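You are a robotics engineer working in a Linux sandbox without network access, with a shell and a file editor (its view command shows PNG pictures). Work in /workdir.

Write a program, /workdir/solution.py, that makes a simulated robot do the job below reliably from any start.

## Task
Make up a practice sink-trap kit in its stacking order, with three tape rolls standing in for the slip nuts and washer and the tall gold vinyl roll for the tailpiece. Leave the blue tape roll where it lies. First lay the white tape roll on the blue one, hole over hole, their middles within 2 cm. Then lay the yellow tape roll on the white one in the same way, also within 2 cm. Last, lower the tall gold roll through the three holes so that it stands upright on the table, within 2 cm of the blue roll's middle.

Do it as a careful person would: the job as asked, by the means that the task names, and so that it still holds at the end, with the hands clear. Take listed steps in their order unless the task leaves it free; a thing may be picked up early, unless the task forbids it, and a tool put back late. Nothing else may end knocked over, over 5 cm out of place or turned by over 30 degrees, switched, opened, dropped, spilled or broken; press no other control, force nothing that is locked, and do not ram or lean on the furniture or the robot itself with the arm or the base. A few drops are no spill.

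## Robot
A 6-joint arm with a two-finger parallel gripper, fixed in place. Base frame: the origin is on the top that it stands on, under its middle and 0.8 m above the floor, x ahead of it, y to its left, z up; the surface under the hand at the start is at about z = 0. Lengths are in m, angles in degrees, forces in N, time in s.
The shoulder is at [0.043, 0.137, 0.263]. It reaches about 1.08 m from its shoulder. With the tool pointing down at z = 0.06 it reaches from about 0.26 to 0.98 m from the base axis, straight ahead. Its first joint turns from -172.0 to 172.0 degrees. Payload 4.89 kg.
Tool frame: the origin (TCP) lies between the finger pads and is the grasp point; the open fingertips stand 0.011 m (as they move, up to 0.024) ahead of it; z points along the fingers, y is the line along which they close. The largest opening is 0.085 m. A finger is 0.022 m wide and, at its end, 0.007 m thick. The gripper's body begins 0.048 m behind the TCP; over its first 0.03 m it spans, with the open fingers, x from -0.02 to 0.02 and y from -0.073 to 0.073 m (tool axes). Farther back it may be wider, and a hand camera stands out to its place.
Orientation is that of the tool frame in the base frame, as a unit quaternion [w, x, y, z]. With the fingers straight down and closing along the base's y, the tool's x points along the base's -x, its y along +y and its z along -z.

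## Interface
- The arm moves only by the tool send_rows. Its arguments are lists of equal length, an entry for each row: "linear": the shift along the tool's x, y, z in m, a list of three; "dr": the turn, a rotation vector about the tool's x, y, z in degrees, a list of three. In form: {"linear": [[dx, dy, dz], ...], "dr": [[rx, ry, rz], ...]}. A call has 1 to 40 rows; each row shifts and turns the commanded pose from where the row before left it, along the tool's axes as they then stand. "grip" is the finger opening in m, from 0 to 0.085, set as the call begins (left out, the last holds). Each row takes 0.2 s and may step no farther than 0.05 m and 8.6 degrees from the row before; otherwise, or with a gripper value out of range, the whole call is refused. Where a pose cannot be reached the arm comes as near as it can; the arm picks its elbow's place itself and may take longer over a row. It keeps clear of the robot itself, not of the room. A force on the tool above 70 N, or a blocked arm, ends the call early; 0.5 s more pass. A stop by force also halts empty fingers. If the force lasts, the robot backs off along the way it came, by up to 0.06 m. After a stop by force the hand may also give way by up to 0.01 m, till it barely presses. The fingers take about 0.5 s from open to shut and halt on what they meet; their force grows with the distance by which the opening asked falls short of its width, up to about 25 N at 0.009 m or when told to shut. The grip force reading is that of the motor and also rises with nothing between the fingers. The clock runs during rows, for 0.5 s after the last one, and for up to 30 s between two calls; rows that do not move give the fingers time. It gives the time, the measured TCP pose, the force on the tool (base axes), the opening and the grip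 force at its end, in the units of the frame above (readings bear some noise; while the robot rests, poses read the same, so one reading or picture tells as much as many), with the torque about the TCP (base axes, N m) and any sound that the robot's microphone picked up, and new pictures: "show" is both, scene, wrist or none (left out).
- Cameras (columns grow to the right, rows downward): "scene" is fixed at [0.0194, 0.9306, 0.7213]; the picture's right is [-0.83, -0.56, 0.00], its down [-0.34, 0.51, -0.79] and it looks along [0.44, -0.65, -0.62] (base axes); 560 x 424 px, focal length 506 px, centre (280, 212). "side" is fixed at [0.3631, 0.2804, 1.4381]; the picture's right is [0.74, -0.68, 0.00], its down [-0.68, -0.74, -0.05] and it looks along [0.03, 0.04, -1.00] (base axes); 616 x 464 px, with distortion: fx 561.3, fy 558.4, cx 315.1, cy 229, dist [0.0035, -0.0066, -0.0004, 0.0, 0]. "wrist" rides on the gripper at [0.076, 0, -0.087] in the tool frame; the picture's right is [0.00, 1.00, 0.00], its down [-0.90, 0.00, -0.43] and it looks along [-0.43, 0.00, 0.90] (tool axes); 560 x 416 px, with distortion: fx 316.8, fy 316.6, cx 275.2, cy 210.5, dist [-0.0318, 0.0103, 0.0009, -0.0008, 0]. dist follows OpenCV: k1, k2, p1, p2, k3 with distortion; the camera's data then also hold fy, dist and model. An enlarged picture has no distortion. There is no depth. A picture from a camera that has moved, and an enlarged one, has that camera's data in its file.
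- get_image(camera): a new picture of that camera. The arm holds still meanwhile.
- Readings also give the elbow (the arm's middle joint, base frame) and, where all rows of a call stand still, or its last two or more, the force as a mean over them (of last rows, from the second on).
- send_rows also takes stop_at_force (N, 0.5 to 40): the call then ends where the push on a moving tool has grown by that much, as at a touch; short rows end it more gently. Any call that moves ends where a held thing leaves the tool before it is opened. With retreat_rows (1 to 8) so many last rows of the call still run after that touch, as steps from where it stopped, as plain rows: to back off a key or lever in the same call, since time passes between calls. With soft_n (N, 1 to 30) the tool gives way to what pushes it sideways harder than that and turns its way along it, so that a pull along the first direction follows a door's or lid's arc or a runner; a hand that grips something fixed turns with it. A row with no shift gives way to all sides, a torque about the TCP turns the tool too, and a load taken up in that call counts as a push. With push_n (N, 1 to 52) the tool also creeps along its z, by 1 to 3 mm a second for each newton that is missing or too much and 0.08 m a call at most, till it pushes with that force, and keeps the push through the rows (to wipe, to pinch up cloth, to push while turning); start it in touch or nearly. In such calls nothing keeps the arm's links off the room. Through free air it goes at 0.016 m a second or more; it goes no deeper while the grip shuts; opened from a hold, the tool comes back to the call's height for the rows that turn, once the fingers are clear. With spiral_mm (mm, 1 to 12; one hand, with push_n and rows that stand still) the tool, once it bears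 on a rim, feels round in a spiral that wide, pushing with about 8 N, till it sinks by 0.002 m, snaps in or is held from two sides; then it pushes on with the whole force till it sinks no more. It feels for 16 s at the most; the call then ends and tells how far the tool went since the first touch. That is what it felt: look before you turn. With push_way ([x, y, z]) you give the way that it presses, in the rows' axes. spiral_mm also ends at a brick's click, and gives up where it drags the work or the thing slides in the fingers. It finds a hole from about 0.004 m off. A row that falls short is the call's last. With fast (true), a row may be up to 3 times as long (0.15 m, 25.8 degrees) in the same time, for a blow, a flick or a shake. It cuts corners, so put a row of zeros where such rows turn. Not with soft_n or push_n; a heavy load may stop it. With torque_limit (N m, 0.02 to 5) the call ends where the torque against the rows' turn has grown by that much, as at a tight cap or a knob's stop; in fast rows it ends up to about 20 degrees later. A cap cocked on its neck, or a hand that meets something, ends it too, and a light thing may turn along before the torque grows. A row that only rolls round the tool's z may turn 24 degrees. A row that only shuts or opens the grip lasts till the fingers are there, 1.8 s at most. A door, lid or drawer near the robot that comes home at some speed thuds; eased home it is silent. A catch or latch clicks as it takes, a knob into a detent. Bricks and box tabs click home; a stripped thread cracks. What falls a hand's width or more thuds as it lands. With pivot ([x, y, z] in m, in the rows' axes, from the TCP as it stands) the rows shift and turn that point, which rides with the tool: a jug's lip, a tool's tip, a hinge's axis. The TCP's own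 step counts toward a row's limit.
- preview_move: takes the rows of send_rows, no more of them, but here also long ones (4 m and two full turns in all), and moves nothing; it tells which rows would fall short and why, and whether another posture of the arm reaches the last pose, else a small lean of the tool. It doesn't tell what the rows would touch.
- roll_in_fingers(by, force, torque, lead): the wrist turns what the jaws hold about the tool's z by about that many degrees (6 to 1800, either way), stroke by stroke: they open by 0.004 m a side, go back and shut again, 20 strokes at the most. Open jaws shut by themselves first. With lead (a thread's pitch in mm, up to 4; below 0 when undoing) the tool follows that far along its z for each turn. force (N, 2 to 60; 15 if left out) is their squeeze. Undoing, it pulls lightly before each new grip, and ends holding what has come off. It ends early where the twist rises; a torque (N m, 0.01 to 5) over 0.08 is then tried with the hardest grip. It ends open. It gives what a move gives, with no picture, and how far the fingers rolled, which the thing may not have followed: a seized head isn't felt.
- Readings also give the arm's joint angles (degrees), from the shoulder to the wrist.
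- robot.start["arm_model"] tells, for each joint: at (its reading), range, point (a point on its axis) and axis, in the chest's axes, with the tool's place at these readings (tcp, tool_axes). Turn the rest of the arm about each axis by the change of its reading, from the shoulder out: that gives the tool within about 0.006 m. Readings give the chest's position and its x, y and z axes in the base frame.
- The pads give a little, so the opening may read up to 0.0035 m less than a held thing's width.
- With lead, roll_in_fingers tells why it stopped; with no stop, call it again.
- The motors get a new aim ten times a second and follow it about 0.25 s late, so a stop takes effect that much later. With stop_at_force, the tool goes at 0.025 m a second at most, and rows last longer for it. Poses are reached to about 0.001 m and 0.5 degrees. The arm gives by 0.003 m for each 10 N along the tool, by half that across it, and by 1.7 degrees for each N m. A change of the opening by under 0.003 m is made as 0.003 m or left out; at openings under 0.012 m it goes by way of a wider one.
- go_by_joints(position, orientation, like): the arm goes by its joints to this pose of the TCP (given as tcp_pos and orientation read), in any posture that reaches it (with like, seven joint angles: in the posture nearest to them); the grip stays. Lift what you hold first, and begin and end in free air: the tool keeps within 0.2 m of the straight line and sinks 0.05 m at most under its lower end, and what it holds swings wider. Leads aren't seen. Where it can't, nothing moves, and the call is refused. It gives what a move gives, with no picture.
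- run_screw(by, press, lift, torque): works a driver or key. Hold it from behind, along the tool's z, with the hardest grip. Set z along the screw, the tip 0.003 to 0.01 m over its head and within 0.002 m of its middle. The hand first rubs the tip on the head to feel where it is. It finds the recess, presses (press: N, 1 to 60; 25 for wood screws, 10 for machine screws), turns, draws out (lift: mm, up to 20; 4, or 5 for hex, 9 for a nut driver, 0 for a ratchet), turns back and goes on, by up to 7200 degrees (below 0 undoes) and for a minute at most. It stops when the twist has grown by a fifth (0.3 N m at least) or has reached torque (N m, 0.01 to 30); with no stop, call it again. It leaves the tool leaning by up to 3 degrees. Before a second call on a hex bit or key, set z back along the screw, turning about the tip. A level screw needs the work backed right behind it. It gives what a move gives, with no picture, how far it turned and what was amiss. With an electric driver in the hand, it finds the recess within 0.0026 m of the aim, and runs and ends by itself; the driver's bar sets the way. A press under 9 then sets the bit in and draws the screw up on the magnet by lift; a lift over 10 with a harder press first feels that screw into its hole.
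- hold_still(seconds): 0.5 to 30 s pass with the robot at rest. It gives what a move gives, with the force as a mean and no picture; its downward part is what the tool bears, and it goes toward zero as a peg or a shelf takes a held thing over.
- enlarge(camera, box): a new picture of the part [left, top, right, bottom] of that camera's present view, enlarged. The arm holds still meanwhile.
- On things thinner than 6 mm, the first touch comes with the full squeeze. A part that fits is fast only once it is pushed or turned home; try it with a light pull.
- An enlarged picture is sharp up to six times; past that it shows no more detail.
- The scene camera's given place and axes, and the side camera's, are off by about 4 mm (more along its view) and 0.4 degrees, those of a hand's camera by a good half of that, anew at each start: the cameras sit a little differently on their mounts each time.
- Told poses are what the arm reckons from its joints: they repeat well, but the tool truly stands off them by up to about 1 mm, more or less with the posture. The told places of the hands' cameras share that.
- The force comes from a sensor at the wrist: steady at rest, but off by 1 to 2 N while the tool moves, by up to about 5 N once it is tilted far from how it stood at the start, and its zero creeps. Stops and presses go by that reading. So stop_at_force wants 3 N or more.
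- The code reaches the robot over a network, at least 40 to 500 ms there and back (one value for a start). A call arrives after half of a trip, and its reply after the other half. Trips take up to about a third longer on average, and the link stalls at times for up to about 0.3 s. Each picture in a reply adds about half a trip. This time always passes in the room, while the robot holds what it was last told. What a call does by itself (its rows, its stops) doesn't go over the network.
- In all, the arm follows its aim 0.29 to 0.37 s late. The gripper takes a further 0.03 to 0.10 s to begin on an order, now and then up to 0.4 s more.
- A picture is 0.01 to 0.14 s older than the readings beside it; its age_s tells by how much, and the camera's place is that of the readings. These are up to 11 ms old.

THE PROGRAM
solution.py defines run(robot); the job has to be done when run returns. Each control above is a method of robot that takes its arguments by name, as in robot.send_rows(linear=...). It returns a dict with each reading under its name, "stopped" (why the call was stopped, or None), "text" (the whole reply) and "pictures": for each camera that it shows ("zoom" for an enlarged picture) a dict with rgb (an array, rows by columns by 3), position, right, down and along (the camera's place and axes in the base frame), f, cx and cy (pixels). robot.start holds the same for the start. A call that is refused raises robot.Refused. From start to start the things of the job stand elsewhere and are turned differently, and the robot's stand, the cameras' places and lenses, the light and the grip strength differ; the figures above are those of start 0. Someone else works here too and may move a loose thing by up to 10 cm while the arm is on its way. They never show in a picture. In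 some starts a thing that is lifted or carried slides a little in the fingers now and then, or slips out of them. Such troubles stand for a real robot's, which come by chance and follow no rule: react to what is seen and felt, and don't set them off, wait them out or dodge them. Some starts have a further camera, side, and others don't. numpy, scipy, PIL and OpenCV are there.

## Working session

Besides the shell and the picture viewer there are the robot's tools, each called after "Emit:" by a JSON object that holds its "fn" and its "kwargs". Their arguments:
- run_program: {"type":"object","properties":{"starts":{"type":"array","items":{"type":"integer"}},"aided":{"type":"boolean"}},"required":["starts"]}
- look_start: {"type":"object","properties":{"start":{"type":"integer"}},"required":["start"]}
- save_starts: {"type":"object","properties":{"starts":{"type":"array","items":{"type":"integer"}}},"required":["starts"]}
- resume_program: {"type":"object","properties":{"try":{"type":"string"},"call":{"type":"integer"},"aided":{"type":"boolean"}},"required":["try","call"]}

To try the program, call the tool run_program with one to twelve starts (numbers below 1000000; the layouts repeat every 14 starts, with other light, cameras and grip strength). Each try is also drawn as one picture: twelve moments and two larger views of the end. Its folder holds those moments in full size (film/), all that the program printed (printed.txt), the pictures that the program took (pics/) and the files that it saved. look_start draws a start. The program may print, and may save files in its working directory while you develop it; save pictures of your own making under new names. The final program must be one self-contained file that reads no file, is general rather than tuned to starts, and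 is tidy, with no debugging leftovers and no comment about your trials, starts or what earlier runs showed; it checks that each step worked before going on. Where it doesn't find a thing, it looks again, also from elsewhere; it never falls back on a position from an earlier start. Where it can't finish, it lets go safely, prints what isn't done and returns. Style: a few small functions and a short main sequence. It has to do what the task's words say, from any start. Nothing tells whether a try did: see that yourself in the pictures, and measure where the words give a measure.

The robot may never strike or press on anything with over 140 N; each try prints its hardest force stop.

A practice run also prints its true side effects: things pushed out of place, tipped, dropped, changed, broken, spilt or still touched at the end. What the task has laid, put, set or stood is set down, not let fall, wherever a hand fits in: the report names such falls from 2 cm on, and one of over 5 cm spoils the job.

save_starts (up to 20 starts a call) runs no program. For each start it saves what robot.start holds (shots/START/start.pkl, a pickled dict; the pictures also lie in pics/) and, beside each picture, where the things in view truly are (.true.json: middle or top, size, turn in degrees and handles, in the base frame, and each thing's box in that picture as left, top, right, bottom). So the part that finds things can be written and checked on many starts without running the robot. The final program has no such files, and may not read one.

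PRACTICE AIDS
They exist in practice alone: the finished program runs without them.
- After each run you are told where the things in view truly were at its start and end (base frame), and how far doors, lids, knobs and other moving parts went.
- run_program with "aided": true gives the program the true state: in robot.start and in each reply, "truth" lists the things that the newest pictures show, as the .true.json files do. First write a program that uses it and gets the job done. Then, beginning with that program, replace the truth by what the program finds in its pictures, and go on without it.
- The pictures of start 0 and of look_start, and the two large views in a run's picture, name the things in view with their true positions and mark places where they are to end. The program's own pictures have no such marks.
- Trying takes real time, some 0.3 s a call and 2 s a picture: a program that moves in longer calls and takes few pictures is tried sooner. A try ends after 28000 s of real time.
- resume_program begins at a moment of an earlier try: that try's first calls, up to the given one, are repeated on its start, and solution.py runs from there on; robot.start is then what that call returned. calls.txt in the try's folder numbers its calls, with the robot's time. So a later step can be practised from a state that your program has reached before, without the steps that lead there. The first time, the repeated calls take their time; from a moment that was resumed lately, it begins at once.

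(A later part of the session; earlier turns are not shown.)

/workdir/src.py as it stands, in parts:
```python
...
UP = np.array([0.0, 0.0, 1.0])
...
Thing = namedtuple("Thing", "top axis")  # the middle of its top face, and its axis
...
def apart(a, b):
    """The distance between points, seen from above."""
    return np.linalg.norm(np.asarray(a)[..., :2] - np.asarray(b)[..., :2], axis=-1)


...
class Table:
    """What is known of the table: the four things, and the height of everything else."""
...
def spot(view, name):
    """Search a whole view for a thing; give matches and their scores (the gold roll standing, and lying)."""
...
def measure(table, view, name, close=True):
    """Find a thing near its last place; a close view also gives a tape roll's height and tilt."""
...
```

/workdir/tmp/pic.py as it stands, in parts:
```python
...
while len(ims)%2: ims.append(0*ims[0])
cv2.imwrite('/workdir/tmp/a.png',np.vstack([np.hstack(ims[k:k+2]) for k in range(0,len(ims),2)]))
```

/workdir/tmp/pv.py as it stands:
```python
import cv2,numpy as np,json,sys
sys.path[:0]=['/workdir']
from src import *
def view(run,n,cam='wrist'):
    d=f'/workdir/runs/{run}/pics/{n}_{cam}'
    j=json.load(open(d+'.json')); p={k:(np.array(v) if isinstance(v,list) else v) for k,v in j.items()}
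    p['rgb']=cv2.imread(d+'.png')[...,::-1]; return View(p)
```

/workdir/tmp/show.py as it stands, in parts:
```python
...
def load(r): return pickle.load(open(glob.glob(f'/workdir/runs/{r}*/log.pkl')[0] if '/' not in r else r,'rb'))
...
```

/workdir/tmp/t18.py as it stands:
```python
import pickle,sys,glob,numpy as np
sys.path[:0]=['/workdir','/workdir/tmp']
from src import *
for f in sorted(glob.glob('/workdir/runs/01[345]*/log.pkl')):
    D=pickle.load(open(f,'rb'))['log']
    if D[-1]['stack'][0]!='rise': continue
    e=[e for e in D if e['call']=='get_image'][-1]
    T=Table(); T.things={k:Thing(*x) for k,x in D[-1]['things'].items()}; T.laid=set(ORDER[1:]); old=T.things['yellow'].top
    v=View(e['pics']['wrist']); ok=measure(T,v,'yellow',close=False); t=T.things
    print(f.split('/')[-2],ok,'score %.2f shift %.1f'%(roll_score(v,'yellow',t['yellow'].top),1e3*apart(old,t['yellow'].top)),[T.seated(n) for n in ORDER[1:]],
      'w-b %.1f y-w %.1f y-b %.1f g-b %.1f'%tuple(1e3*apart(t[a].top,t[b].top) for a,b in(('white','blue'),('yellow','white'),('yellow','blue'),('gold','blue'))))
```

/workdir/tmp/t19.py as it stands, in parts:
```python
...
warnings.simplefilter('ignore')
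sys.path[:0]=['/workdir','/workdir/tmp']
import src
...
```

```bash
cd /workdir && cat > tmp/t20.py <<'E'
import sys; sys.path[:0]=['/workdir/tmp']
from pv import *
run='019_start220'
ims=[]
for n in ['065','078','085','098','110','116','124','136','137','141','143','183']:
    im=cv2.imread(f'runs/{run}/pics/{n}_wrist.png'); cv2.putText(im,n,(5,25),0,0.8,(0,0,255),2); ims.append(cv2.resize(im,(420,312)))
cv2.imwrite('tmp/a.png',np.vstack([np.hstack(ims[i:i+4]) for i in (0,4,8)]))
E
python3 tmp/t20.py
```

```text
(no output)
```

View /workdir/tmp/a.png

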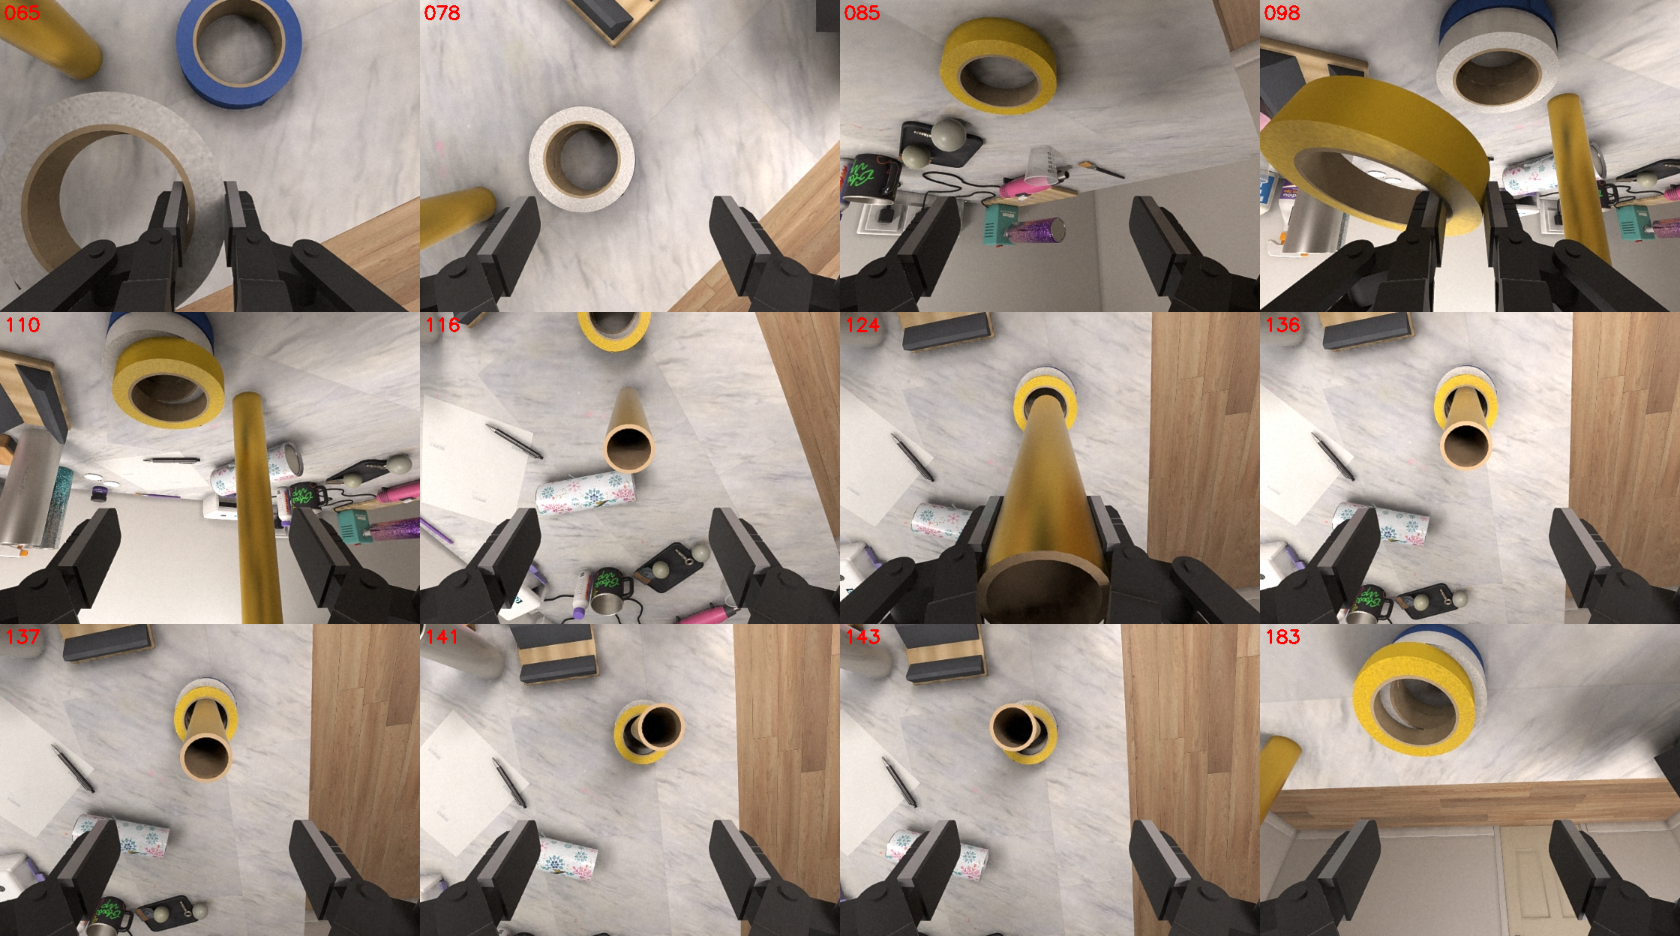

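```bash
cd /workdir && cat > tmp/t21.py <<'E'
import sys; sys.path[:0]=['/workdir/tmp']
from pv import *
np.set_printoptions(precision=4,suppress=True)
run='019_start220'
T=Table(); T.things={'blue':Thing(np.array([.384,.258,.025]),UP)}
measure(T,view(run,'065'),'blue'); print('blue',T.things['blue'])
T.things['white']=Thing(np.array([.384,.258,.05]),UP)
for n in ('078','098'):
    measure(T,view(run,n),'white'); print(n,'white',T.things['white'])
T.things['yellow']=Thing(np.array([.384,.258,.075]),UP)
for n,c in (('110',True),('124',False),('137',False),('141',False),('143',False),('183',True),('205',True),('258',False),('271',False)):
    ok=measure(T,view(run,n),'yellow',close=c); t=T.things; print(n,ok,'yellow',t['yellow'],'y-w %.1f y-b %.1f'%(1e3*apart(t['yellow'].top,t['white'].top),1e3*apart(t['yellow'].top,t['blue'].top)))
for n in ('085','098','110','183','194'):
    j=json.load(open(f'runs/{run}/pics/{n}_wrist.json')); print(n,j['position'],j['along'])
E
python3 tmp/t21.py; sed -n 70,104p runs/019_start220/calls.txt
```

```text
blue Thing(top=array([0.3872, 0.2575, 0.025 ]), axis=array([0., 0., 1.]))
078 white Thing(top=array([0.3899, 0.2565, 0.05  ]), axis=array([0., 0., 1.]))
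098 white Thing(top=array([0.3843, 0.2572, 0.05  ]), axis=array([0., 0., 1.]))
110 True yellow Thing(top=array([0.3956, 0.2641, 0.075 ]), axis=array([0., 0., 1.])) y-w 13.2 y-b 10.7
124 True yellow Thing(top=array([0.3977, 0.261 , 0.075 ]), axis=array([0., 0., 1.])) y-w 14.0 y-b 11.1
137 True yellow Thing(top=array([0.3977, 0.2613, 0.075 ]), axis=array([0., 0., 1.])) y-w 14.0 y-b 11.2
141 True yellow Thing(top=array([0.3993, 0.2617, 0.075 ]), axis=array([0., 0., 1.])) y-w 15.7 y-b 12.9
143 True yellow Thing(top=array([0.3994, 0.2621, 0.075 ]), axis=array([0., 0., 1.])) y-w 15.8 y-b 13.0
183 True yellow Thing(top=array([0.401 , 0.2626, 0.075 ]), axis=array([0., 0., 1.])) y-w 17.6 y-b 14.8
205 True yellow Thing(top=array([0.3884, 0.2563, 0.075 ]), axis=array([0., 0., 1.])) y-w 4.2 y-b 1.7
258 True yellow Thing(top=array([0.3846, 0.2542, 0.075 ]), axis=array([0., 0., 1.])) y-w 3.0 y-b 4.2
271 True yellow Thing(top=array([0.3848, 0.2541, 0.075 ]), axis=array([0., 0., 1.])) y-w 3.2 y-b 4.2
085 [0.558, 0.7264, 0.1769] [0.9346, -0.0008, -0.3559]
098 [0.2064, 0.3071, 0.1953] [0.8536, -0.384, -0.3521]
110 [0.2248, 0.3819, 0.2265] [0.8556, -0.3819, -0.3496]
183 [0.461, 0.1245, 0.2592] [-0.5388, 0.5962, -0.5952]
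194 [0.3588, 0.0557, 0.2674] [0.2218, 0.7703, -0.5979]
70 124.5 s get_image
71 125.1 s get_image
72 128.0 s send_rows
73 131.7 s send_rows
74 133.8 s send_rows
75 137.3 s send_rows
76 138.6 s preview_move
77 142.7 s send_rows
78 149.5 s send_rows
79 152.5 s send_rows
80 153.0 s get_image
81 153.6 s get_image
82 154.3 s preview_move
83 157.3 s send_rows
84 162.1 s send_rows
85 164.1 s send_rows
86 167.0 s send_rows
87 169.0 s send_rows
88 169.4 s preview_move
89 171.9 s send_rows
90 172.3 s get_image
91 173.7 s preview_move
92 176.7 s send_rows
93 179.2 s send_rows
94 181.7 s send_rows
95 182.1 s get_image
96 184.8 s send_rows
97 188.5 s send_rows
98 190.6 s send_rows
99 194.1 s send_rows
100 194.5 s preview_move
101 198.1 s send_rows
102 198.5 s get_image
103 199.2 s preview_move
104 201.0 s send_rows
```

```bash
cd /workdir && python3 tmp/t18.py; cat tmp/t13.py | head -40; ls runs | tr '\n' ' '
```

```text
013_start38 True score 0.71 shift 0.3 [np.True_, np.True_, np.True_] w-b 2.5 y-w 2.1 y-b 1.5 g-b 4.8
013_start39 True score 0.76 shift 0.4 [np.True_, np.True_, np.True_] w-b 3.5 y-w 2.0 y-b 5.3 g-b 3.6
014_start46 True score 0.75 shift 0.2 [np.True_, np.True_, np.True_] w-b 2.5 y-w 3.0 y-b 2.8 g-b 1.5
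014_start47 True score 0.75 shift 0.6 [np.True_, np.True_, np.True_] w-b 5.7 y-w 2.4 y-b 6.6 g-b 4.3
014_start49 True score 0.75 shift 0.4 [np.True_, np.True_, np.True_] w-b 4.8 y-w 6.4 y-b 9.5 g-b 3.6
014_start52 True score 0.79 shift 0.3 [np.True_, np.True_, np.True_] w-b 4.4 y-w 11.1 y-b 6.7 g-b 1.9
014_start54 True score 0.75 shift 0.2 [np.True_, np.True_, np.True_] w-b 1.7 y-w 2.3 y-b 2.3 g-b 1.6
014_start55 True score 0.71 shift 0.5 [np.True_, np.True_, np.True_] w-b 4.2 y-w 1.3 y-b 3.6 g-b 4.3
015_start56 True score 0.75 shift 0.2 [np.True_, np.True_, np.True_] w-b 1.2 y-w 0.4 y-b 0.9 g-b 0.4
015_start57 True score 0.75 shift 0.4 [np.True_, np.True_, np.True_] w-b 3.3 y-w 2.3 y-b 5.1 g-b 3.3
015_start58 True score 0.75 shift 0.6 [np.True_, np.True_, np.True_] w-b 5.1 y-w 4.8 y-b 9.9 g-b 5.0
015_start59 True score 0.70 shift 0.3 [np.True_, np.True_, np.True_] w-b 1.9 y-w 0.2 y-b 2.1 g-b 3.6
015_start61 True score 0.75 shift 0.4 [np.True_, np.True_, np.True_] w-b 6.7 y-w 9.5 y-b 10.1 g-b 4.6
015_start62 True score 0.75 shift 0.3 [np.True_, np.True_, np.True_] w-b 1.3 y-w 2.6 y-b 1.9 g-b 1.3
015_start64 True score 0.71 shift 0.3 [np.True_, np.True_, np.True_] w-b 1.7 y-w 1.9 y-b 3.6 g-b 5.7
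015_start65 True score 0.76 shift 0.5 [np.True_, np.True_, np.True_] w-b 4.0 y-w 2.0 y-b 5.8 g-b 2.3
015_start67 True score 0.75 shift 0.4 [np.True_, np.True_, np.True_] w-b 3.8 y-w 0.6 y-b 3.6 g-b 3.9
import pickle,sys,glob,numpy as np
sys.path[:0]=['/workdir','/workdir/tmp']
from src import *
R=[]
for f in sorted(glob.glob('/workdir/runs/01*/log.pkl')):
    D=pickle.load(open(f,'rb'))['log']
    for i,e in enumerate(D[:-1]):
        if e['call']!='get_image' or 'wrist' not in e['pics'] or 'look_down' in e['stack'] or 'hang' in e['stack']: continue
        for n,(t,ax) in D[i+1]['things'].items():
            if n=='gold' or n not in e['things'] or np.allclose(e['things'][n][0],t): continue
            tr=[x for x in e['out'].get('truth',[]) if x['name']=='masking tape' and 'centre' in x]
            if not tr: continue
            tr=min(tr,key=lambda x:np.linalg.norm(np.array(x['centre'])+[0,0,.0125]-t)); c=np.array(tr['centre'])
            v=View(e['pics']['wrist'])
            if v.eye[2]>.45: continue
            T=Table(); T.things={k:Thing(*x) for k,x in e['things'].items()}
            ok=measure(T,v,n); th=T.things[n]; tt=min(tr['tilt'],180-tr['tilt'])
            row=(np.degrees(np.arccos(th.axis[2]))-tt,1000*np.linalg.norm(th.top-.0125*th.axis-c)); R.append(row)
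            if not ok or abs(row[0])>3 or row[1]>6 or tt>3: print(f.split('/')[-2],i,e['stack'][-2],n,ok,np.round(row,1),'true tilt',tt)
print(len(R)); print(np.percentile(R,[0,10,50,90,100],axis=0).round(1))
002_start1 003_start0 003_start1 004_start10 004_start11 004_start12 004_start13 004_start2 004_start3 004_start4 004_start5 004_start6 004_start7 004_start8 004_start9 005_start1 006_start0 006_start1 007_start10 007_start11 007_start12 007_start13 007_start2 007_start3 007_start4 007_start5 007_start6 007_start7 007_start8 007_start9 008_start10 008_start13 008_start2 008_start5 008_start7 008_start8 009_start10 009_start5 009_start7 010_start14 010_start15 010_start17 010_start18 011_start20 011_start21 011_start22 011_start23 011_start24 011_start25 011_start26 011_start27 012_start28 012_start30 012_start33 012_start35 012_start36 013_start30 013_start37 013_start38 013_start39 013_start40 014_start46 014_start47 014_start49 014_start52 014_start54 014_start55 015_start56 015_start57 015_start58 015_start59 015_start61 015_start62 015_start64 015_start65 015_start67 016_start70 016_start73 016_start79 017_start100 017_start101 017_start102 017_start103 017_start104 017_start105 017_start106 018_start107 018_start108 018_start109 018_start110 018_start111 018_start112 018_start113 019_start214 019_start215 019_start216 019_start217 019_start218 019_start219 019_start220 
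```

```bash
cd /workdir && cp src.py tmp/src_v8.py
```

```text
(no output)
```

Emit:
{"fn": "run_program", "kwargs": {"starts": [221,222,223,224,225,226,227]}}

```text
start 221: the program ran to its end; ended at 234 s after 119 calls; force stops 0; side effects: none; picture: runs/020_start221/film.png
truly, at the start (base frame, m): masking tape middle [0.044, 0.656, 0.013], turned 52.0 degrees; masking tape middle [0.187, 0.509, 0.013], turned -90.0 degrees; masking tape middle [0.166, 0.881, 0.013], turned 125.0 degrees; vinyl roll middle [0.282, 0.4, 0.153], turned 13.0 degrees; craft table top [0.33, 0.7, 0.0], turned -90.0 degrees; blank tumbler middle [0.395, 0.275, 0.103], turned -90.0 degrees; tumbler cradle middle [0.245, 0.28, 0.021], turned -90.0 degrees; weeding pen middle [0.409, 0.535, 0.007], turned 21.0 degrees; weeding pen button middle [0.384, 0.597, 0.006], slid to -0.0 (shut 0.0, open 0.005); vinyl wad middle [0.311, 0.166, 0.01], turned -90.0 degrees; scrap dish middle [0.31, 0.155, 0.015], turned -90.0 degrees; vinyl squeegee middle [0.19, 0.149, 0.006], turned -82.0 degrees; vinyl wad middle [0.31, 0.14, 0.011], turned -90.0 degrees; snowflake tumbler middle [0.338, 0.713, 0.037], turned -111.0 degrees; long vinyl strip middle [0.303, 0.699, 0.012], its own corners [[0.344, 0.671, 0.027], [0.25, 0.735, 0.002], [0.254, 0.739, 0.001], [0.345, 0.671, 0.021]], 100% lying open
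truly, at the end (base frame, m): masking tape middle [0.185, 0.509, 0.038], turned 60.0 degrees; masking tape middle [0.187, 0.509, 0.013], turned -90.0 degrees; masking tape middle [0.184, 0.509, 0.063], turned 161.0 degrees; vinyl roll middle [0.184, 0.505, 0.153], turned 28.0 degrees; craft table top [0.33, 0.7, 0.0], turned -90.0 degrees
truly, parts that move: weeding pen button slides from 0 (shut) to 5 (open) mm: -0 at the start, -0 to -0 on the way, -0 at the end; alcohol spray trigger turns from 0 (shut) to 20 (open) degrees: -0 at the start, -0 to -0 on the way, -0 at the end; epoxy resin pump slides from 0 (shut) to 16 (open) mm: -0 at the start, -0 to -0 on the way, -0 at the end
Done: the kit is made up.

start 222: the program ran to its end; ended at 189 s after 113 calls; force stops 0; side effects: none; picture: runs/020_start222/film.png
truly, at the start (base frame, m): masking tape middle [0.36, 0.47, 0.013], turned 7.0 degrees; masking tape middle [0.275, 0.241, 0.013], turned -135.0 degrees; masking tape middle [0.667, 0.596, 0.013], turned 55.0 degrees; vinyl roll middle [0.485, 0.219, 0.153], turned -17.0 degrees; craft table top [0.693, 0.297, 0.0], turned -135.0 degrees; vinyl overhang middle [0.667, 0.395, 0.036], its own corners [[0.664, 0.399, 0.0], [0.664, 0.399, 0.0], [0.668, 0.391, 0.0], [0.668, 0.391, 0.0]], 39% lying open
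truly, at the end (base frame, m): masking tape middle [0.279, 0.238, 0.038], turned -14.0 degrees; masking tape middle [0.275, 0.241, 0.013], turned -135.0 degrees; masking tape middle [0.281, 0.237, 0.063], turned 2.0 degrees; vinyl roll middle [0.281, 0.236, 0.153], turned 61.0 degrees; craft table top [0.693, 0.297, 0.0], turned -135.0 degrees
truly, parts that move: alcohol spray trigger turns from 0 (shut) to 20 (open) degrees: -0 at the start, -0 to -0 on the way, -0 at the end; weeding pen button slides from 0 (shut) to 5 (open) mm: -0 at the start, -0 to -0 on the way, -0 at the end
Done: the kit is made up.

start 223: the program ran to its end; ended at 227 s after 118 calls; force stops 0; side effects: none; picture: runs/020_start223/film.png
truly, at the start (base frame, m): masking tape middle [0.098, 0.687, 0.013], turned 9.0 degrees; masking tape middle [0.124, 0.422, 0.013], turned -90.0 degrees; masking tape middle [0.152, 0.886, 0.013], turned 67.0 degrees; vinyl roll middle [0.264, 0.554, 0.153], turned -63.0 degrees; craft table top [0.33, 0.7, 0.0], turned -90.0 degrees; vinyl overhang middle [0.242, 0.751, 0.036], its own corners [[0.238, 0.752, 0.0], [0.238, 0.752, 0.0], [0.247, 0.749, 0.0], [0.247, 0.749, 0.0]], 39% lying open
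truly, at the end (base frame, m): masking tape middle [0.125, 0.424, 0.038], turned -31.0 degrees; masking tape middle [0.124, 0.422, 0.013], turned -90.0 degrees; masking tape middle [0.125, 0.423, 0.063], turned -24.0 degrees; vinyl roll middle [0.124, 0.42, 0.153], turned -51.0 degrees; craft table top [0.33, 0.7, 0.0], turned -90.0 degrees
truly, parts that move: alcohol spray trigger turns from 0 (shut) to 20 (open) degrees: -0 at the start, -0 to -0 on the way, -0 at the end; weeding pen button slides from 0 (shut) to 5 (open) mm: -0 at the start, -0 to -0 on the way, -0 at the end
Done: the kit is made up.

start 224: the program ran to its end; ended at 177 s after 107 calls; force stops 0; side effects: none; picture: runs/020_start224/film.png
truly, at the start (base frame, m): masking tape middle [0.395, 0.517, 0.013], turned 106.0 degrees; masking tape middle [0.564, 0.231, 0.013], turned -135.0 degrees; masking tape middle [0.685, 0.561, 0.013], turned 128.0 degrees; vinyl roll middle [0.347, 0.226, 0.153], turned 33.0 degrees; craft table top [0.693, 0.297, 0.0], turned -135.0 degrees
truly, at the end (base frame, m): masking tape middle [0.566, 0.23, 0.038], turned 58.0 degrees; masking tape middle [0.564, 0.231, 0.013], turned -135.0 degrees; masking tape middle [0.567, 0.229, 0.063], turned 133.0 degrees; vinyl roll middle [0.564, 0.229, 0.153], turned 39.0 degrees
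truly, parts that move: alcohol spray trigger turns from 0 (shut) to 20 (open) degrees: -0 at the start, -0 to -0 on the way, -0 at the end; weeding pen button slides from 0 (shut) to 5 (open) mm: -0 at the start, -0 to -0 on the way, -0 at the end; UV lamp key slides from 0 (shut) to 2 (open) mm: -0 at the start, -0 to -0 on the way, -0 at the end
Done: the kit is made up.

start 225: the program ran to its end; ended at 225 s after 111 calls; force stops 0; side effects: none; picture: runs/020_start225/film.png
truly, at the start (base frame, m): masking tape middle [-0.016, 0.692, 0.013], turned -158.0 degrees; masking tape middle [0.154, 0.669, 0.013], turned -90.0 degrees; masking tape middle [0.026, 1.043, 0.013], turned 121.0 degrees; vinyl roll middle [0.265, 0.504, 0.153], turned -112.0 degrees; craft table top [0.33, 0.7, 0.0], turned -90.0 degrees
truly, at the end (base frame, m): masking tape middle [0.156, 0.668, 0.038], turned -129.0 degrees; masking tape middle [0.154, 0.669, 0.013], turned -90.0 degrees; masking tape middle [0.156, 0.669, 0.063], turned 15.0 degrees; vinyl roll middle [0.161, 0.667, 0.153], turned -101.0 degrees; vinyl overhang middle [0.242, 0.751, 0.036], its own corners [[0.238, 0.752, 0.0], [0.238, 0.752, 0.0], [0.247, 0.749, 0.0], [0.247, 0.749, 0.0]], 39% lying open
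truly, parts that move: alcohol spray trigger turns from 0 (shut) to 20 (open) degrees: -0 at the start, -0 to -0 on the way, -0 at the end; weeding pen button slides from 0 (shut) to 5 (open) mm: -0 at the start, -0 to -0 on the way, -0 at the end; heat gun switch turns from -12 (shut) to 12 (open) degrees: -12 at the start, -12 to -12 on the way, -12 at the end
Done: the kit is made up.

start 226: the program ran to its end; ended at 207 s after 114 calls; force stops 0; side effects: none; picture: runs/020_start226/film.png
truly, at the start (base frame, m): masking tape middle [0.418, 0.499, 0.013], turned -159.0 degrees; masking tape middle [0.49, 0.267, 0.013], turned -135.0 degrees; masking tape middle [0.758, 0.682, 0.013], turned -91.0 degrees; vinyl roll middle [0.573, 0.122, 0.153], turned -119.0 degrees; blank tumbler middle [0.474, -0.085, 0.103], turned -135.0 degrees; tumbler cradle middle [0.371, 0.025, 0.021], turned -135.0 degrees; weeding pen middle [0.668, 0.089, 0.007], turned -24.0 degrees; scrap dish middle [0.329, -0.11, 0.015], turned -135.0 degrees; cured tumbler middle [0.612, -0.23, 0.103], turned -135.0 degrees; sanding block middle [0.456, -0.194, 0.015], turned -45.0 degrees; vinyl sheet middle [0.762, -0.006, 0.0], its own corners [[0.642, 0.13, 0.0], [0.606, -0.096, 0.0], [0.881, -0.141, 0.0], [0.918, 0.085, 0.0]], 100% lying open; vinyl squeegee middle [0.24, -0.029, 0.006], turned -127.0 degrees; snowflake tumbler middle [0.743, 0.266, 0.037], turned -156.0 degrees; vinyl overhang middle [0.702, 0.36, 0.036], its own corners [[0.7, 0.364, 0.0], [0.7, 0.364, 0.0], [0.704, 0.355, 0.0], [0.704, 0.355, 0.0]], 39% lying open; key ring blank middle [0.696, -0.189, 0.002], turned -105.0 degrees; mixing cup middle [0.414, -0.265, 0.031], turned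 -135.0 degrees
truly, at the end (base frame, m): masking tape middle [0.493, 0.268, 0.038], turned -176.0 degrees; masking tape middle [0.49, 0.267, 0.013], turned -135.0 degrees; masking tape middle [0.495, 0.267, 0.063], turned -123.0 degrees; vinyl roll middle [0.493, 0.268, 0.153], turned -101.0 degrees; craft table top [0.728, 0.262, 0.0], turned -135.0 degrees
truly, parts that move: alcohol spray trigger turns from 0 (shut) to 20 (open) degrees: -0 at the start, -0 to -0 on the way, -0 at the end; epoxy resin pump slides from 0 (shut) to 16 (open) mm: -0 at the start, -0 to -0 on the way, -0 at the end; weeding pen button slides from 0 (shut) to 5 (open) mm: -0 at the start, -0 to -0 on the way, -0 at the end; heat gun switch turns from -12 (shut) to 12 (open) degrees: -12 at the start, -12 to -12 on the way, -12 at the end
Done: the kit is made up.

start 227: the program ran to its end; ended at 260 s after 162 calls; force stops 0; side effects: vinyl roll tipped; picture: runs/020_start227/film.png
truly, at the start (base frame, m): masking tape middle [0.106, 0.622, 0.013], turned -54.0 degrees; masking tape middle [0.138, 0.403, 0.013], turned -90.0 degrees; masking tape middle [0.141, 0.819, 0.013], turned 173.0 degrees; vinyl roll middle [0.307, 0.485, 0.153], turned -140.0 degrees; craft table top [0.33, 0.65, 0.0], turned -90.0 degrees; blank tumbler middle [0.395, 0.225, 0.103], turned -90.0 degrees; tumbler cradle middle [0.245, 0.23, 0.021], turned -90.0 degrees; weeding pen middle [0.41, 0.485, 0.007], turned 21.0 degrees; weeding pen button middle [0.384, 0.547, 0.006], slid to -0.0 (shut 0.0, open 0.005); vinyl wad middle [0.311, 0.116, 0.01], turned -90.0 degrees; scrap dish middle [0.31, 0.105, 0.015], turned -90.0 degrees; cured tumbler middle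 [0.595, 0.22, 0.103], turned -90.0 degrees; sanding block middle [0.46, 0.135, 0.015], turned 0.0 degrees; vinyl wad middle [0.31, 0.09, 0.011], turned -90.0 degrees; vinyl sheet middle [0.543, 0.484, 0.0], its own corners [[0.363, 0.496, 0.0], [0.497, 0.31, 0.0], [0.723, 0.473, 0.0], [0.589, 0.659, 0.0]], 100% lying open; vinyl squeegee middle [0.19, 0.099, 0.006], turned -82.0 degrees
truly, at the end (base frame, m): masking tape middle [0.125, 0.412, 0.038], turned -45.0 degrees; masking tape middle [0.136, 0.404, 0.013], turned -91.0 degrees; masking tape middle [0.132, 0.413, 0.063], turned 168.0 degrees; vinyl roll middle [0.133, 0.405, 0.153], turned 88.0 degrees; craft table top [0.33, 0.65, 0.0], turned -90.0 degrees
truly, parts that move: weeding pen button slides from 0 (shut) to 5 (open) mm: -0 at the start, -0 to -0 on the way, -0 at the end; alcohol spray trigger turns from 0 (shut) to 20 (open) degrees: -0 at the start, -0 to -0 on the way, -0 at the end
Trouble: the gold roll slipped out of the fingers
Done: the kit is made up.
```

View /workdir/runs/020_start227/film.png

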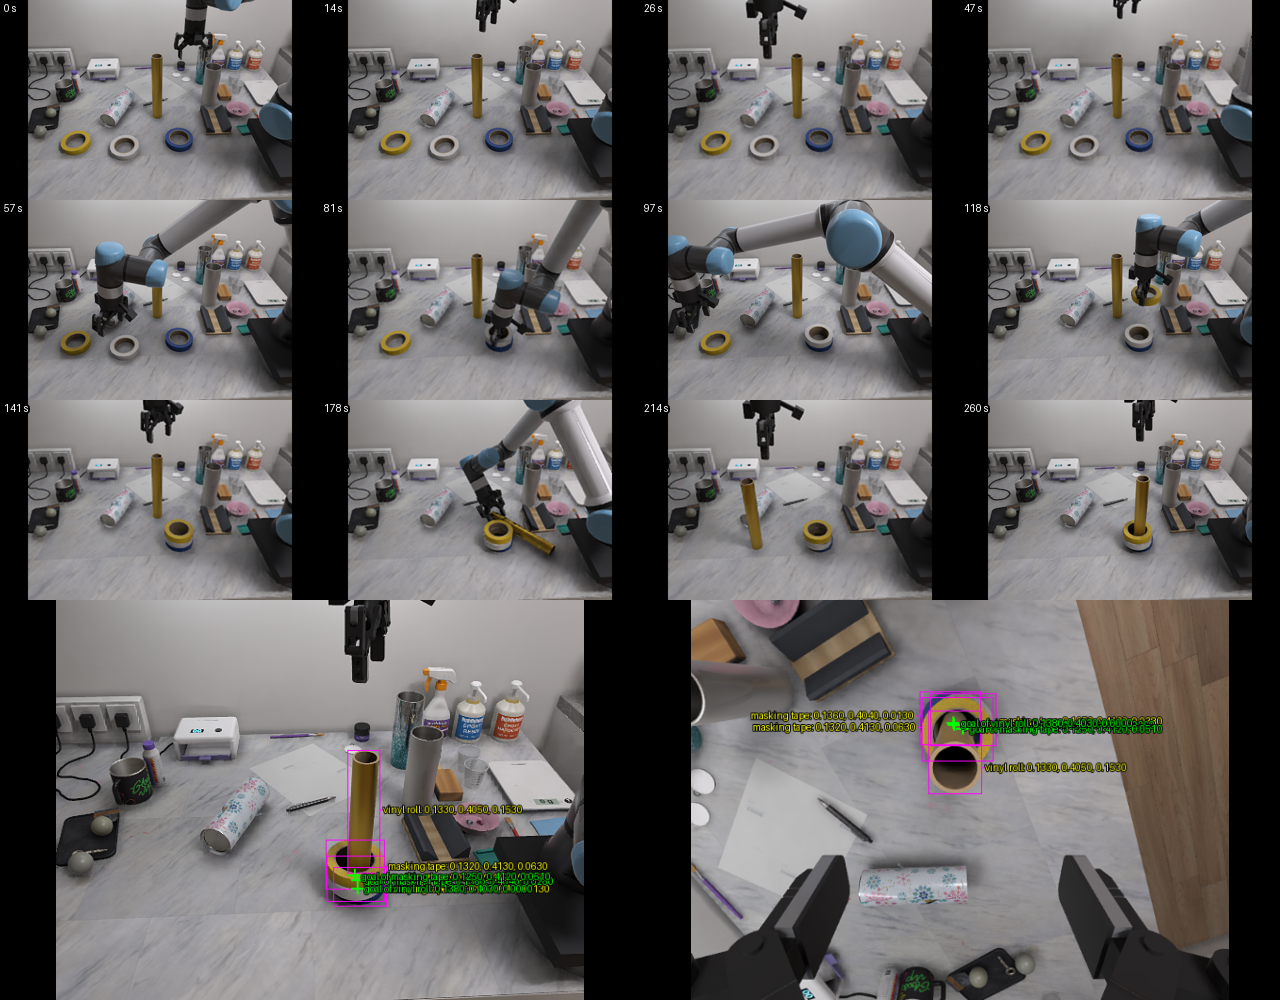

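```bash
cd /workdir && ls runs/020_start227/pics | grep png | tr '\n' ' '; ls runs/020_start227/film; sed -n 85,165p runs/020_start227/calls.txt | tr '\n' ';'
```

```text
000_scene.png 000_side.png 000_wrist.png 006_scene.png 009_wrist.png 012_wrist.png 013_scene.png 016_wrist.png 019_wrist.png 020_scene.png 023_wrist.png 026_wrist.png 027_scene.png 030_wrist.png 032_wrist.png 036_wrist.png 038_wrist.png 042_wrist.png 044_wrist.png 047_wrist.png 050_wrist.png 051_scene.png 057_wrist.png 058_scene.png 067_wrist.png 068_scene.png 080_wrist.png 084_wrist.png 085_scene.png 097_wrist.png 098_scene.png 110_wrist.png 116_wrist.png 125_scene.png 128_wrist.png 130_wrist.png 133_wrist.png 136_wrist.png 156_wrist.png 159_wrist.png 162_wrist.png 164_wrist.png 165_scene.png 168_wrist.png 176_wrist.png 187_wrist.png 188_wrist.png 00_0s.png
01_14s.png
02_26s.png
03_47s.png
04_57s.png
05_81s.png
06_97s.png
07_118s.png
08_141s.png
09_178s.png
10_214s.png
11_260s.png
85 125.9 s send_rows;86 128.4 s send_rows;87 130.2 s send_rows;88 132.6 s send_rows;89 134.3 s send_rows;90 134.4 s preview_move;91 135.8 s send_rows;92 135.9 s get_image;93 136.7 s preview_move;94 139.6 s send_rows;95 141.4 s send_rows;96 143.3 s send_rows;97 143.4 s get_image;98 145.5 s send_rows;99 148.8 s send_rows;100 150.7 s send_rows;101 153.7 s send_rows;102 153.9 s preview_move;103 155.7 s send_rows;104 157.8 s send_rows;105 157.8 s get_image;106 158.6 s preview_move;107 160.8 s send_rows;108 160.9 s get_image;109 162.8 s send_rows;110 162.9 s get_image;111 163.8 s preview_move;112 165.9 s send_rows;113 165.9 s get_image;114 167.9 s send_rows;115 167.9 s get_image;116 168.6 s preview_move;117 172.7 s send_rows;118 174.9 s send_rows;119 178.2 s send_rows;120 179.9 s send_rows;121 182.9 s send_rows;122 183.9 s preview_move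;123 186.3 s send_rows;124 192.0 s send_rows;125 193.5 s send_rows;126 202.3 s send_rows;127 204.2 s send_rows;128 206.7 s send_rows;129 208.3 s send_rows;130 208.4 s preview_move;131 211.9 s send_rows;132 212.0 s get_image;133 213.9 s send_rows;134 213.9 s get_image;135 214.2 s preview_move;136 216.9 s send_rows;137 216.9 s get_image;138 218.9 s send_rows;139 218.9 s get_image;140 219.2 s get_image;141 219.5 s preview_move;142 222.4 s send_rows;143 222.4 s get_image;144 224.6 s send_rows;145 227.9 s send_rows;146 229.5 s send_rows;147 232.6 s send_rows;148 232.7 s preview_move;149 237.2 s send_rows;150 237.3 s get_image;151 237.4 s preview_move;152 238.9 s send_rows;153 247.6 s send_rows;154 250.3 s send_rows;155 252.0 s send_rows;156 254.5 s send_rows;157 256.1 s send_rows;158 256.2 s preview_move;159 257.7 s send_rows;160 257.7 s get_image;161 257.9 s get_image;162 259.6 s send_rows;
```

```bash
cd /workdir && cat > tmp/t20.py <<'E'
import sys; sys.path[:0]=['/workdir/tmp']
from pv import *
run=sys.argv[1]
ims=[]
for n in sys.argv[2:]:
    im=cv2.imread(f'runs/{run}/pics/{n}.png'); cv2.putText(im,n,(5,25),0,0.8,(0,0,255),2); ims.append(cv2.resize(im,(560,416)))
while len(ims)%3: ims.append(0*ims[0])
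cv2.imwrite('tmp/a.png',np.vstack([np.hstack(ims[i:i+3]) for i in range(0,len(ims),3)]))
E
python3 tmp/t20.py 020_start227 110_wrist 116_wrist 125_scene 128_wrist 133_wrist 136_wrist
cat > tmp/t22.py <<'E'
import sys; sys.path[:0]=['/workdir/tmp']
from pv import *
np.set_printoptions(precision=3,suppress=True)
run='020_start227'
for n,c in (('125','scene'),('128','wrist'),('130','wrist'),('133','wrist'),('136','wrist')):
    print(n,spot(view(run,n,c),'gold')[0])
E
python3 tmp/t22.py; grep -l tipped runs/*/printed.txt | head
```

```text
125 (Thing(top=array([0.307, 0.42 , 0.022]), axis=array([0.707, 0.707, 0.   ])), np.float32(0.8999909))
128 (Thing(top=array([0.059, 0.212, 0.022]), axis=array([-0.743, -0.669,  0.   ])), np.float32(1.0))
130 (Thing(top=array([0.058, 0.211, 0.022]), axis=array([-0.743, -0.669,  0.   ])), np.float32(1.0))
133 (Thing(top=array([0.059, 0.213, 0.022]), axis=array([-0.743, -0.669,  0.   ])), np.float32(0.9166667))
136 (Thing(top=array([0.063, 0.216, 0.022]), axis=array([-0.743, -0.669,  0.   ])), np.float32(0.9166667))
```

View /workdir/tmp/a.png

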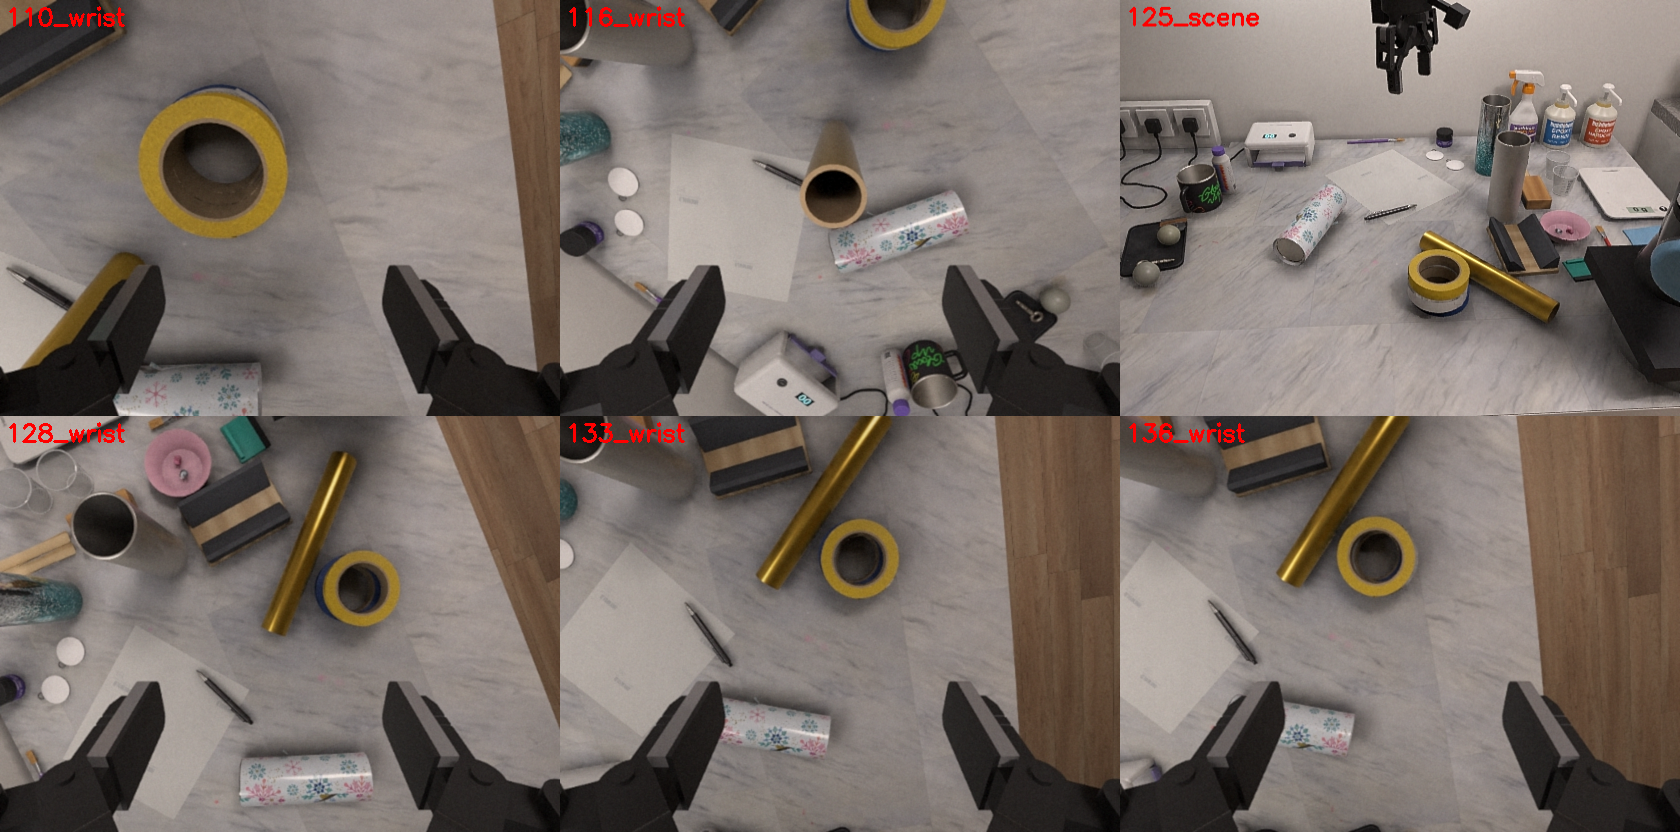

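```bash
cd /workdir && cat dev_hook.py; cat > tmp/t23.py <<'E'
import pickle,sys,glob,numpy as np
sys.path[:0]=['/workdir','/workdir/tmp']
for f in sorted(glob.glob('/workdir/runs/0*/log.pkl')):
    try: D=pickle.load(open(f,'rb'))['log']
    except Exception as e: continue
    tl=[]
    for i,e in enumerate(D):
        for x in (e.get('out') or {}).get('truth',[]) or []:
            if x['name']=='vinyl roll' and 'tilt' in x:
                t=int(round(x['tilt']/30)*30)
                if not tl or tl[-1][1]!=t: tl.append((i,t,np.round(x['centre'],2).tolist()))
    sl=[(i,e['stack'][:4]) for i,e in enumerate(D) if 'left the tool' in ((e.get('out') or {}).get('text') or '')]
    if len(tl)>1 or sl: print(f.split('/')[-2],tl,sl)
E
python3 tmp/t23.py
```

```text
# ================= dev hook =================
import pickle, sys, traceback
_run = run
class _Spy:
    def __init__(self, robot):
        self._r, self.start, self.Refused, self.log, self.pics = robot, robot.start, robot.Refused, [], []
        self.log.append(dict(call="start", stack=[], kw={}, out={k: v for k, v in robot.start.items() if k != "pictures"}))
    def _provoke(self, name, stack, kw):
        arm = _A[0] if _A else None
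        if name != "send_rows" or arm is None or not len(arm.load) or arm.held not in _DROP: return None
        where, shift, tip = _DROP[arm.held]
        if where not in stack: return None
        del _DROP[arm.held]
        rng = np.random.default_rng(int(self._r.start["pictures"]["scene"]["rgb"].sum()) + len(_DROP))
        a, d = rng.uniform(0, 6.283), rng.uniform(*shift)
        if where == "peek":
            n = int(len(kw["linear"]) * rng.uniform(0.3, 0.7)) + 1
            arm.now = self._r.send_rows(linear=kw["linear"][:n], dr=kw["dr"][:n])
        goal = arm.pose + [d * np.cos(a), d * np.sin(a), 0.0 if arm.held == "gold" else 0.03, rng.uniform(-30, 30) * (tip > 0), tip * rng.choice([-1, 1])]
        self._r.send_rows(**arm.rows(arm.line(arm.pose, goal, np.linspace(0, 1, 13)[1:])))
        z = dict(linear=[[0, 0, 0]] * 5, dr=[[0, 0, 0]] * 5)
        self._r.send_rows(grip=0.07 if arm.held == "gold" else 0.044, **z)
        return self._r.send_rows(grip=0, **z)
    def __getattr__(self, name):
        def call(**kw):
            stack = [f.name for f in traceback.extract_stack()[:-1]]
            out = self._provoke(name, stack, kw) or getattr(self._r, name)(**kw)
            stack = stack[stack.index("_main") + 2:] if "_main" in stack else stack
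            self.log.append(dict(call=name, stack=stack, kw=kw, out={k: v for k, v in out.items() if k != "pictures"},
                                 pics=out.get("pictures") if _KEEP else None,
                                 things={n: (t.top.copy(), np.array(t.axis)) for n, t in _T[0].things.items()} if _T else {}))
            return out
        return call
_T, _KEEP = [], True
_A, _DROP = [], {}  #DROP
_ainit = Arm.__init__
def _new_ainit(self, *a):
    _ainit(self, *a); _A[:] = [self]
Arm.__init__ = _new_ainit
_init = Table.__init__
def _new_init(self, *a):
    _init(self, *a); _T[:] = [self]
Table.__init__ = _new_init
def _main(spy):
    _run(spy)
def run(robot):
    spy = _Spy(robot)
    try:
        _main(spy)
    finally:
        pickle.dump(dict(log=spy.log, heights=_T[0].heights.astype("f2") if _T else None), open("log.pkl", "wb"))
007_start13 [(0, 0, [0.26, 0.55, 0.15])] [(90, ['place', 'travel', 'glide', 'send'])]
007_start2 [(0, 0, [0.57, 0.12, 0.15])] [(89, ['place', 'travel', 'glide', 'send'])]
008_start10 [(0, 0, [0.53, 0.31, 0.15]), (177, 90, [0.6, 0.53, 0.02])] []
008_start13 [(0, 0, [0.26, 0.55, 0.15])] [(48, ['assemble', 'pick', 'glide', 'send']), (131, ['assemble', 'pick', 'glide', 'send'])]
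009_start10 [(0, 0, [0.53, 0.31, 0.15]), (101, 90, [0.35, 0.37, 0.02]), (121, 60, [0.4, 0.33, 0.22]), (122, 30, [0.4, 0.42, 0.25]), (123, 0, [0.46, 0.51, 0.25])] []
009_start5 [(0, 0, [0.28, 0.5, 0.15]), (101, 90, [0.26, 0.59, 0.02])] []
009_start7 [(0, 0, [0.57, 0.32, 0.15]), (105, 90, [0.35, 0.21, 0.02]), (125, 180, [0.47, 0.53, 0.27]), (252, 90, [0.83, 0.03, 0.02]), (282, 30, [0.72, -0.02, 0.27]), (283, 0, [0.69, 0.1, 0.25])] []
010_start14 [(0, 0, [0.35, 0.23, 0.15])] [(168, ['assemble', 'peek', 'travel', 'glide']), (223, ['assemble', 'peek', 'travel', 'glide'])]
011_start20 [(0, 0, [0.3, 0.47, 0.15])] [(97, ['assemble', 'pick', 'glide', 'send'])]
012_start28 [(0, 0, [0.35, 0.23, 0.15]), (100, 90, [0.41, 0.44, 0.02]), (120, 0, [0.36, 0.5, 0.28])] []
012_start30 [(0, 0, [0.57, 0.12, 0.15]), (102, 90, [0.57, 0.5, 0.02])] []
012_start33 [(0, 0, [0.28, 0.5, 0.15]), (136, 90, [-0.03, 0.63, 0.02]), (176, 60, [-0.08, 0.58, 0.09]), (178, 30, [-0.08, 0.8, 0.29]), (182, 90, [-0.09, 0.7, 0.02]), (210, 60, [0.06, 0.4, 0.22]), (212, 30, [0.06, 0.44, 0.22]), (213, 0, [0.15, 0.44, 0.28])] [(74, ['assemble', 'pick', 'glide', 'send']), (154, ['clear_way', 'pick', 'glide', 'send'])]
012_start35 [(0, 0, [0.57, 0.32, 0.15]), (107, 90, [0.74, -0.05, 0.02]), (127, 120, [0.65, -0.05, 0.24]), (128, 150, [0.61, -0.04, 0.26]), (129, 180, [0.68, -0.04, 0.28])] []
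012_start36 [(0, 0, [0.46, -0.14, 0.15]), (101, 90, [0.36, -0.13, 0.05]), (161, 60, [0.36, -0.36, 0.23]), (162, 30, [0.4, -0.49, 0.27]), (163, 0, [0.41, -0.63, 0.29])] []
013_start30 [(0, 0, [0.57, 0.12, 0.15]), (102, 90, [0.64, 0.15, 0.02]), (122, 0, [0.61, 0.02, 0.29])] []
013_start37 [(0, 0, [0.61, 0.21, 0.15]), (130, 90, [0.14, 0.11, 0.02])] []
013_start39 [(0, 0, [0.28, 0.4, 0.15])] [(52, ['assemble', 'pick', 'glide', 'send'])]
013_start40 [(0, 0, [0.48, 0.22, 0.15]), (205, 90, [-0.12, 0.24, -0.78])] [(54, ['assemble', 'peek', 'travel', 'glide']), (111, ['assemble', 'peek', 'travel', 'glide']), (142, ['assemble', 'pick', 'glide', 'send'])]
014_start47 [(0, 0, [0.28, 0.5, 0.15]), (114, 30, [0.14, 0.41, 0.3]), (116, 0, [0.13, 0.42, 0.3]), (121, 30, [0.1, 0.79, 0.15]), (122, 90, [0.21, 0.69, 0.02]), (149, 180, [0.12, 0.73, 0.3])] []
014_start52 [(0, 0, [0.53, 0.31, 0.15])] [(103, ['assemble', 'pick', 'glide', 'send'])]
014_start55 [(0, 0, [0.26, 0.55, 0.15])] [(51, ['assemble', 'pick', 'glide', 'send']), (87, ['assemble', 'pick', 'glide', 'send'])]
015_start58 [(0, 0, [0.57, 0.12, 0.15])] [(75, ['assemble', 'peek', 'travel', 'glide']), (126, ['assemble', 'pick', 'glide', 'send'])]
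016_start70 [(0, 0, [0.35, 0.23, 0.15]), (121, 90, [0.48, 0.35, 0.05]), (153, 0, [0.51, 0.57, 0.32])] [(95, ['assemble', 'pick', 'glide', 'send'])]
016_start79 [(0, 0, [0.61, 0.21, 0.15]), (125, 90, [0.07, 0.92, -0.78])] [(99, ['assemble', 'pick', 'glide', 'send'])]
```

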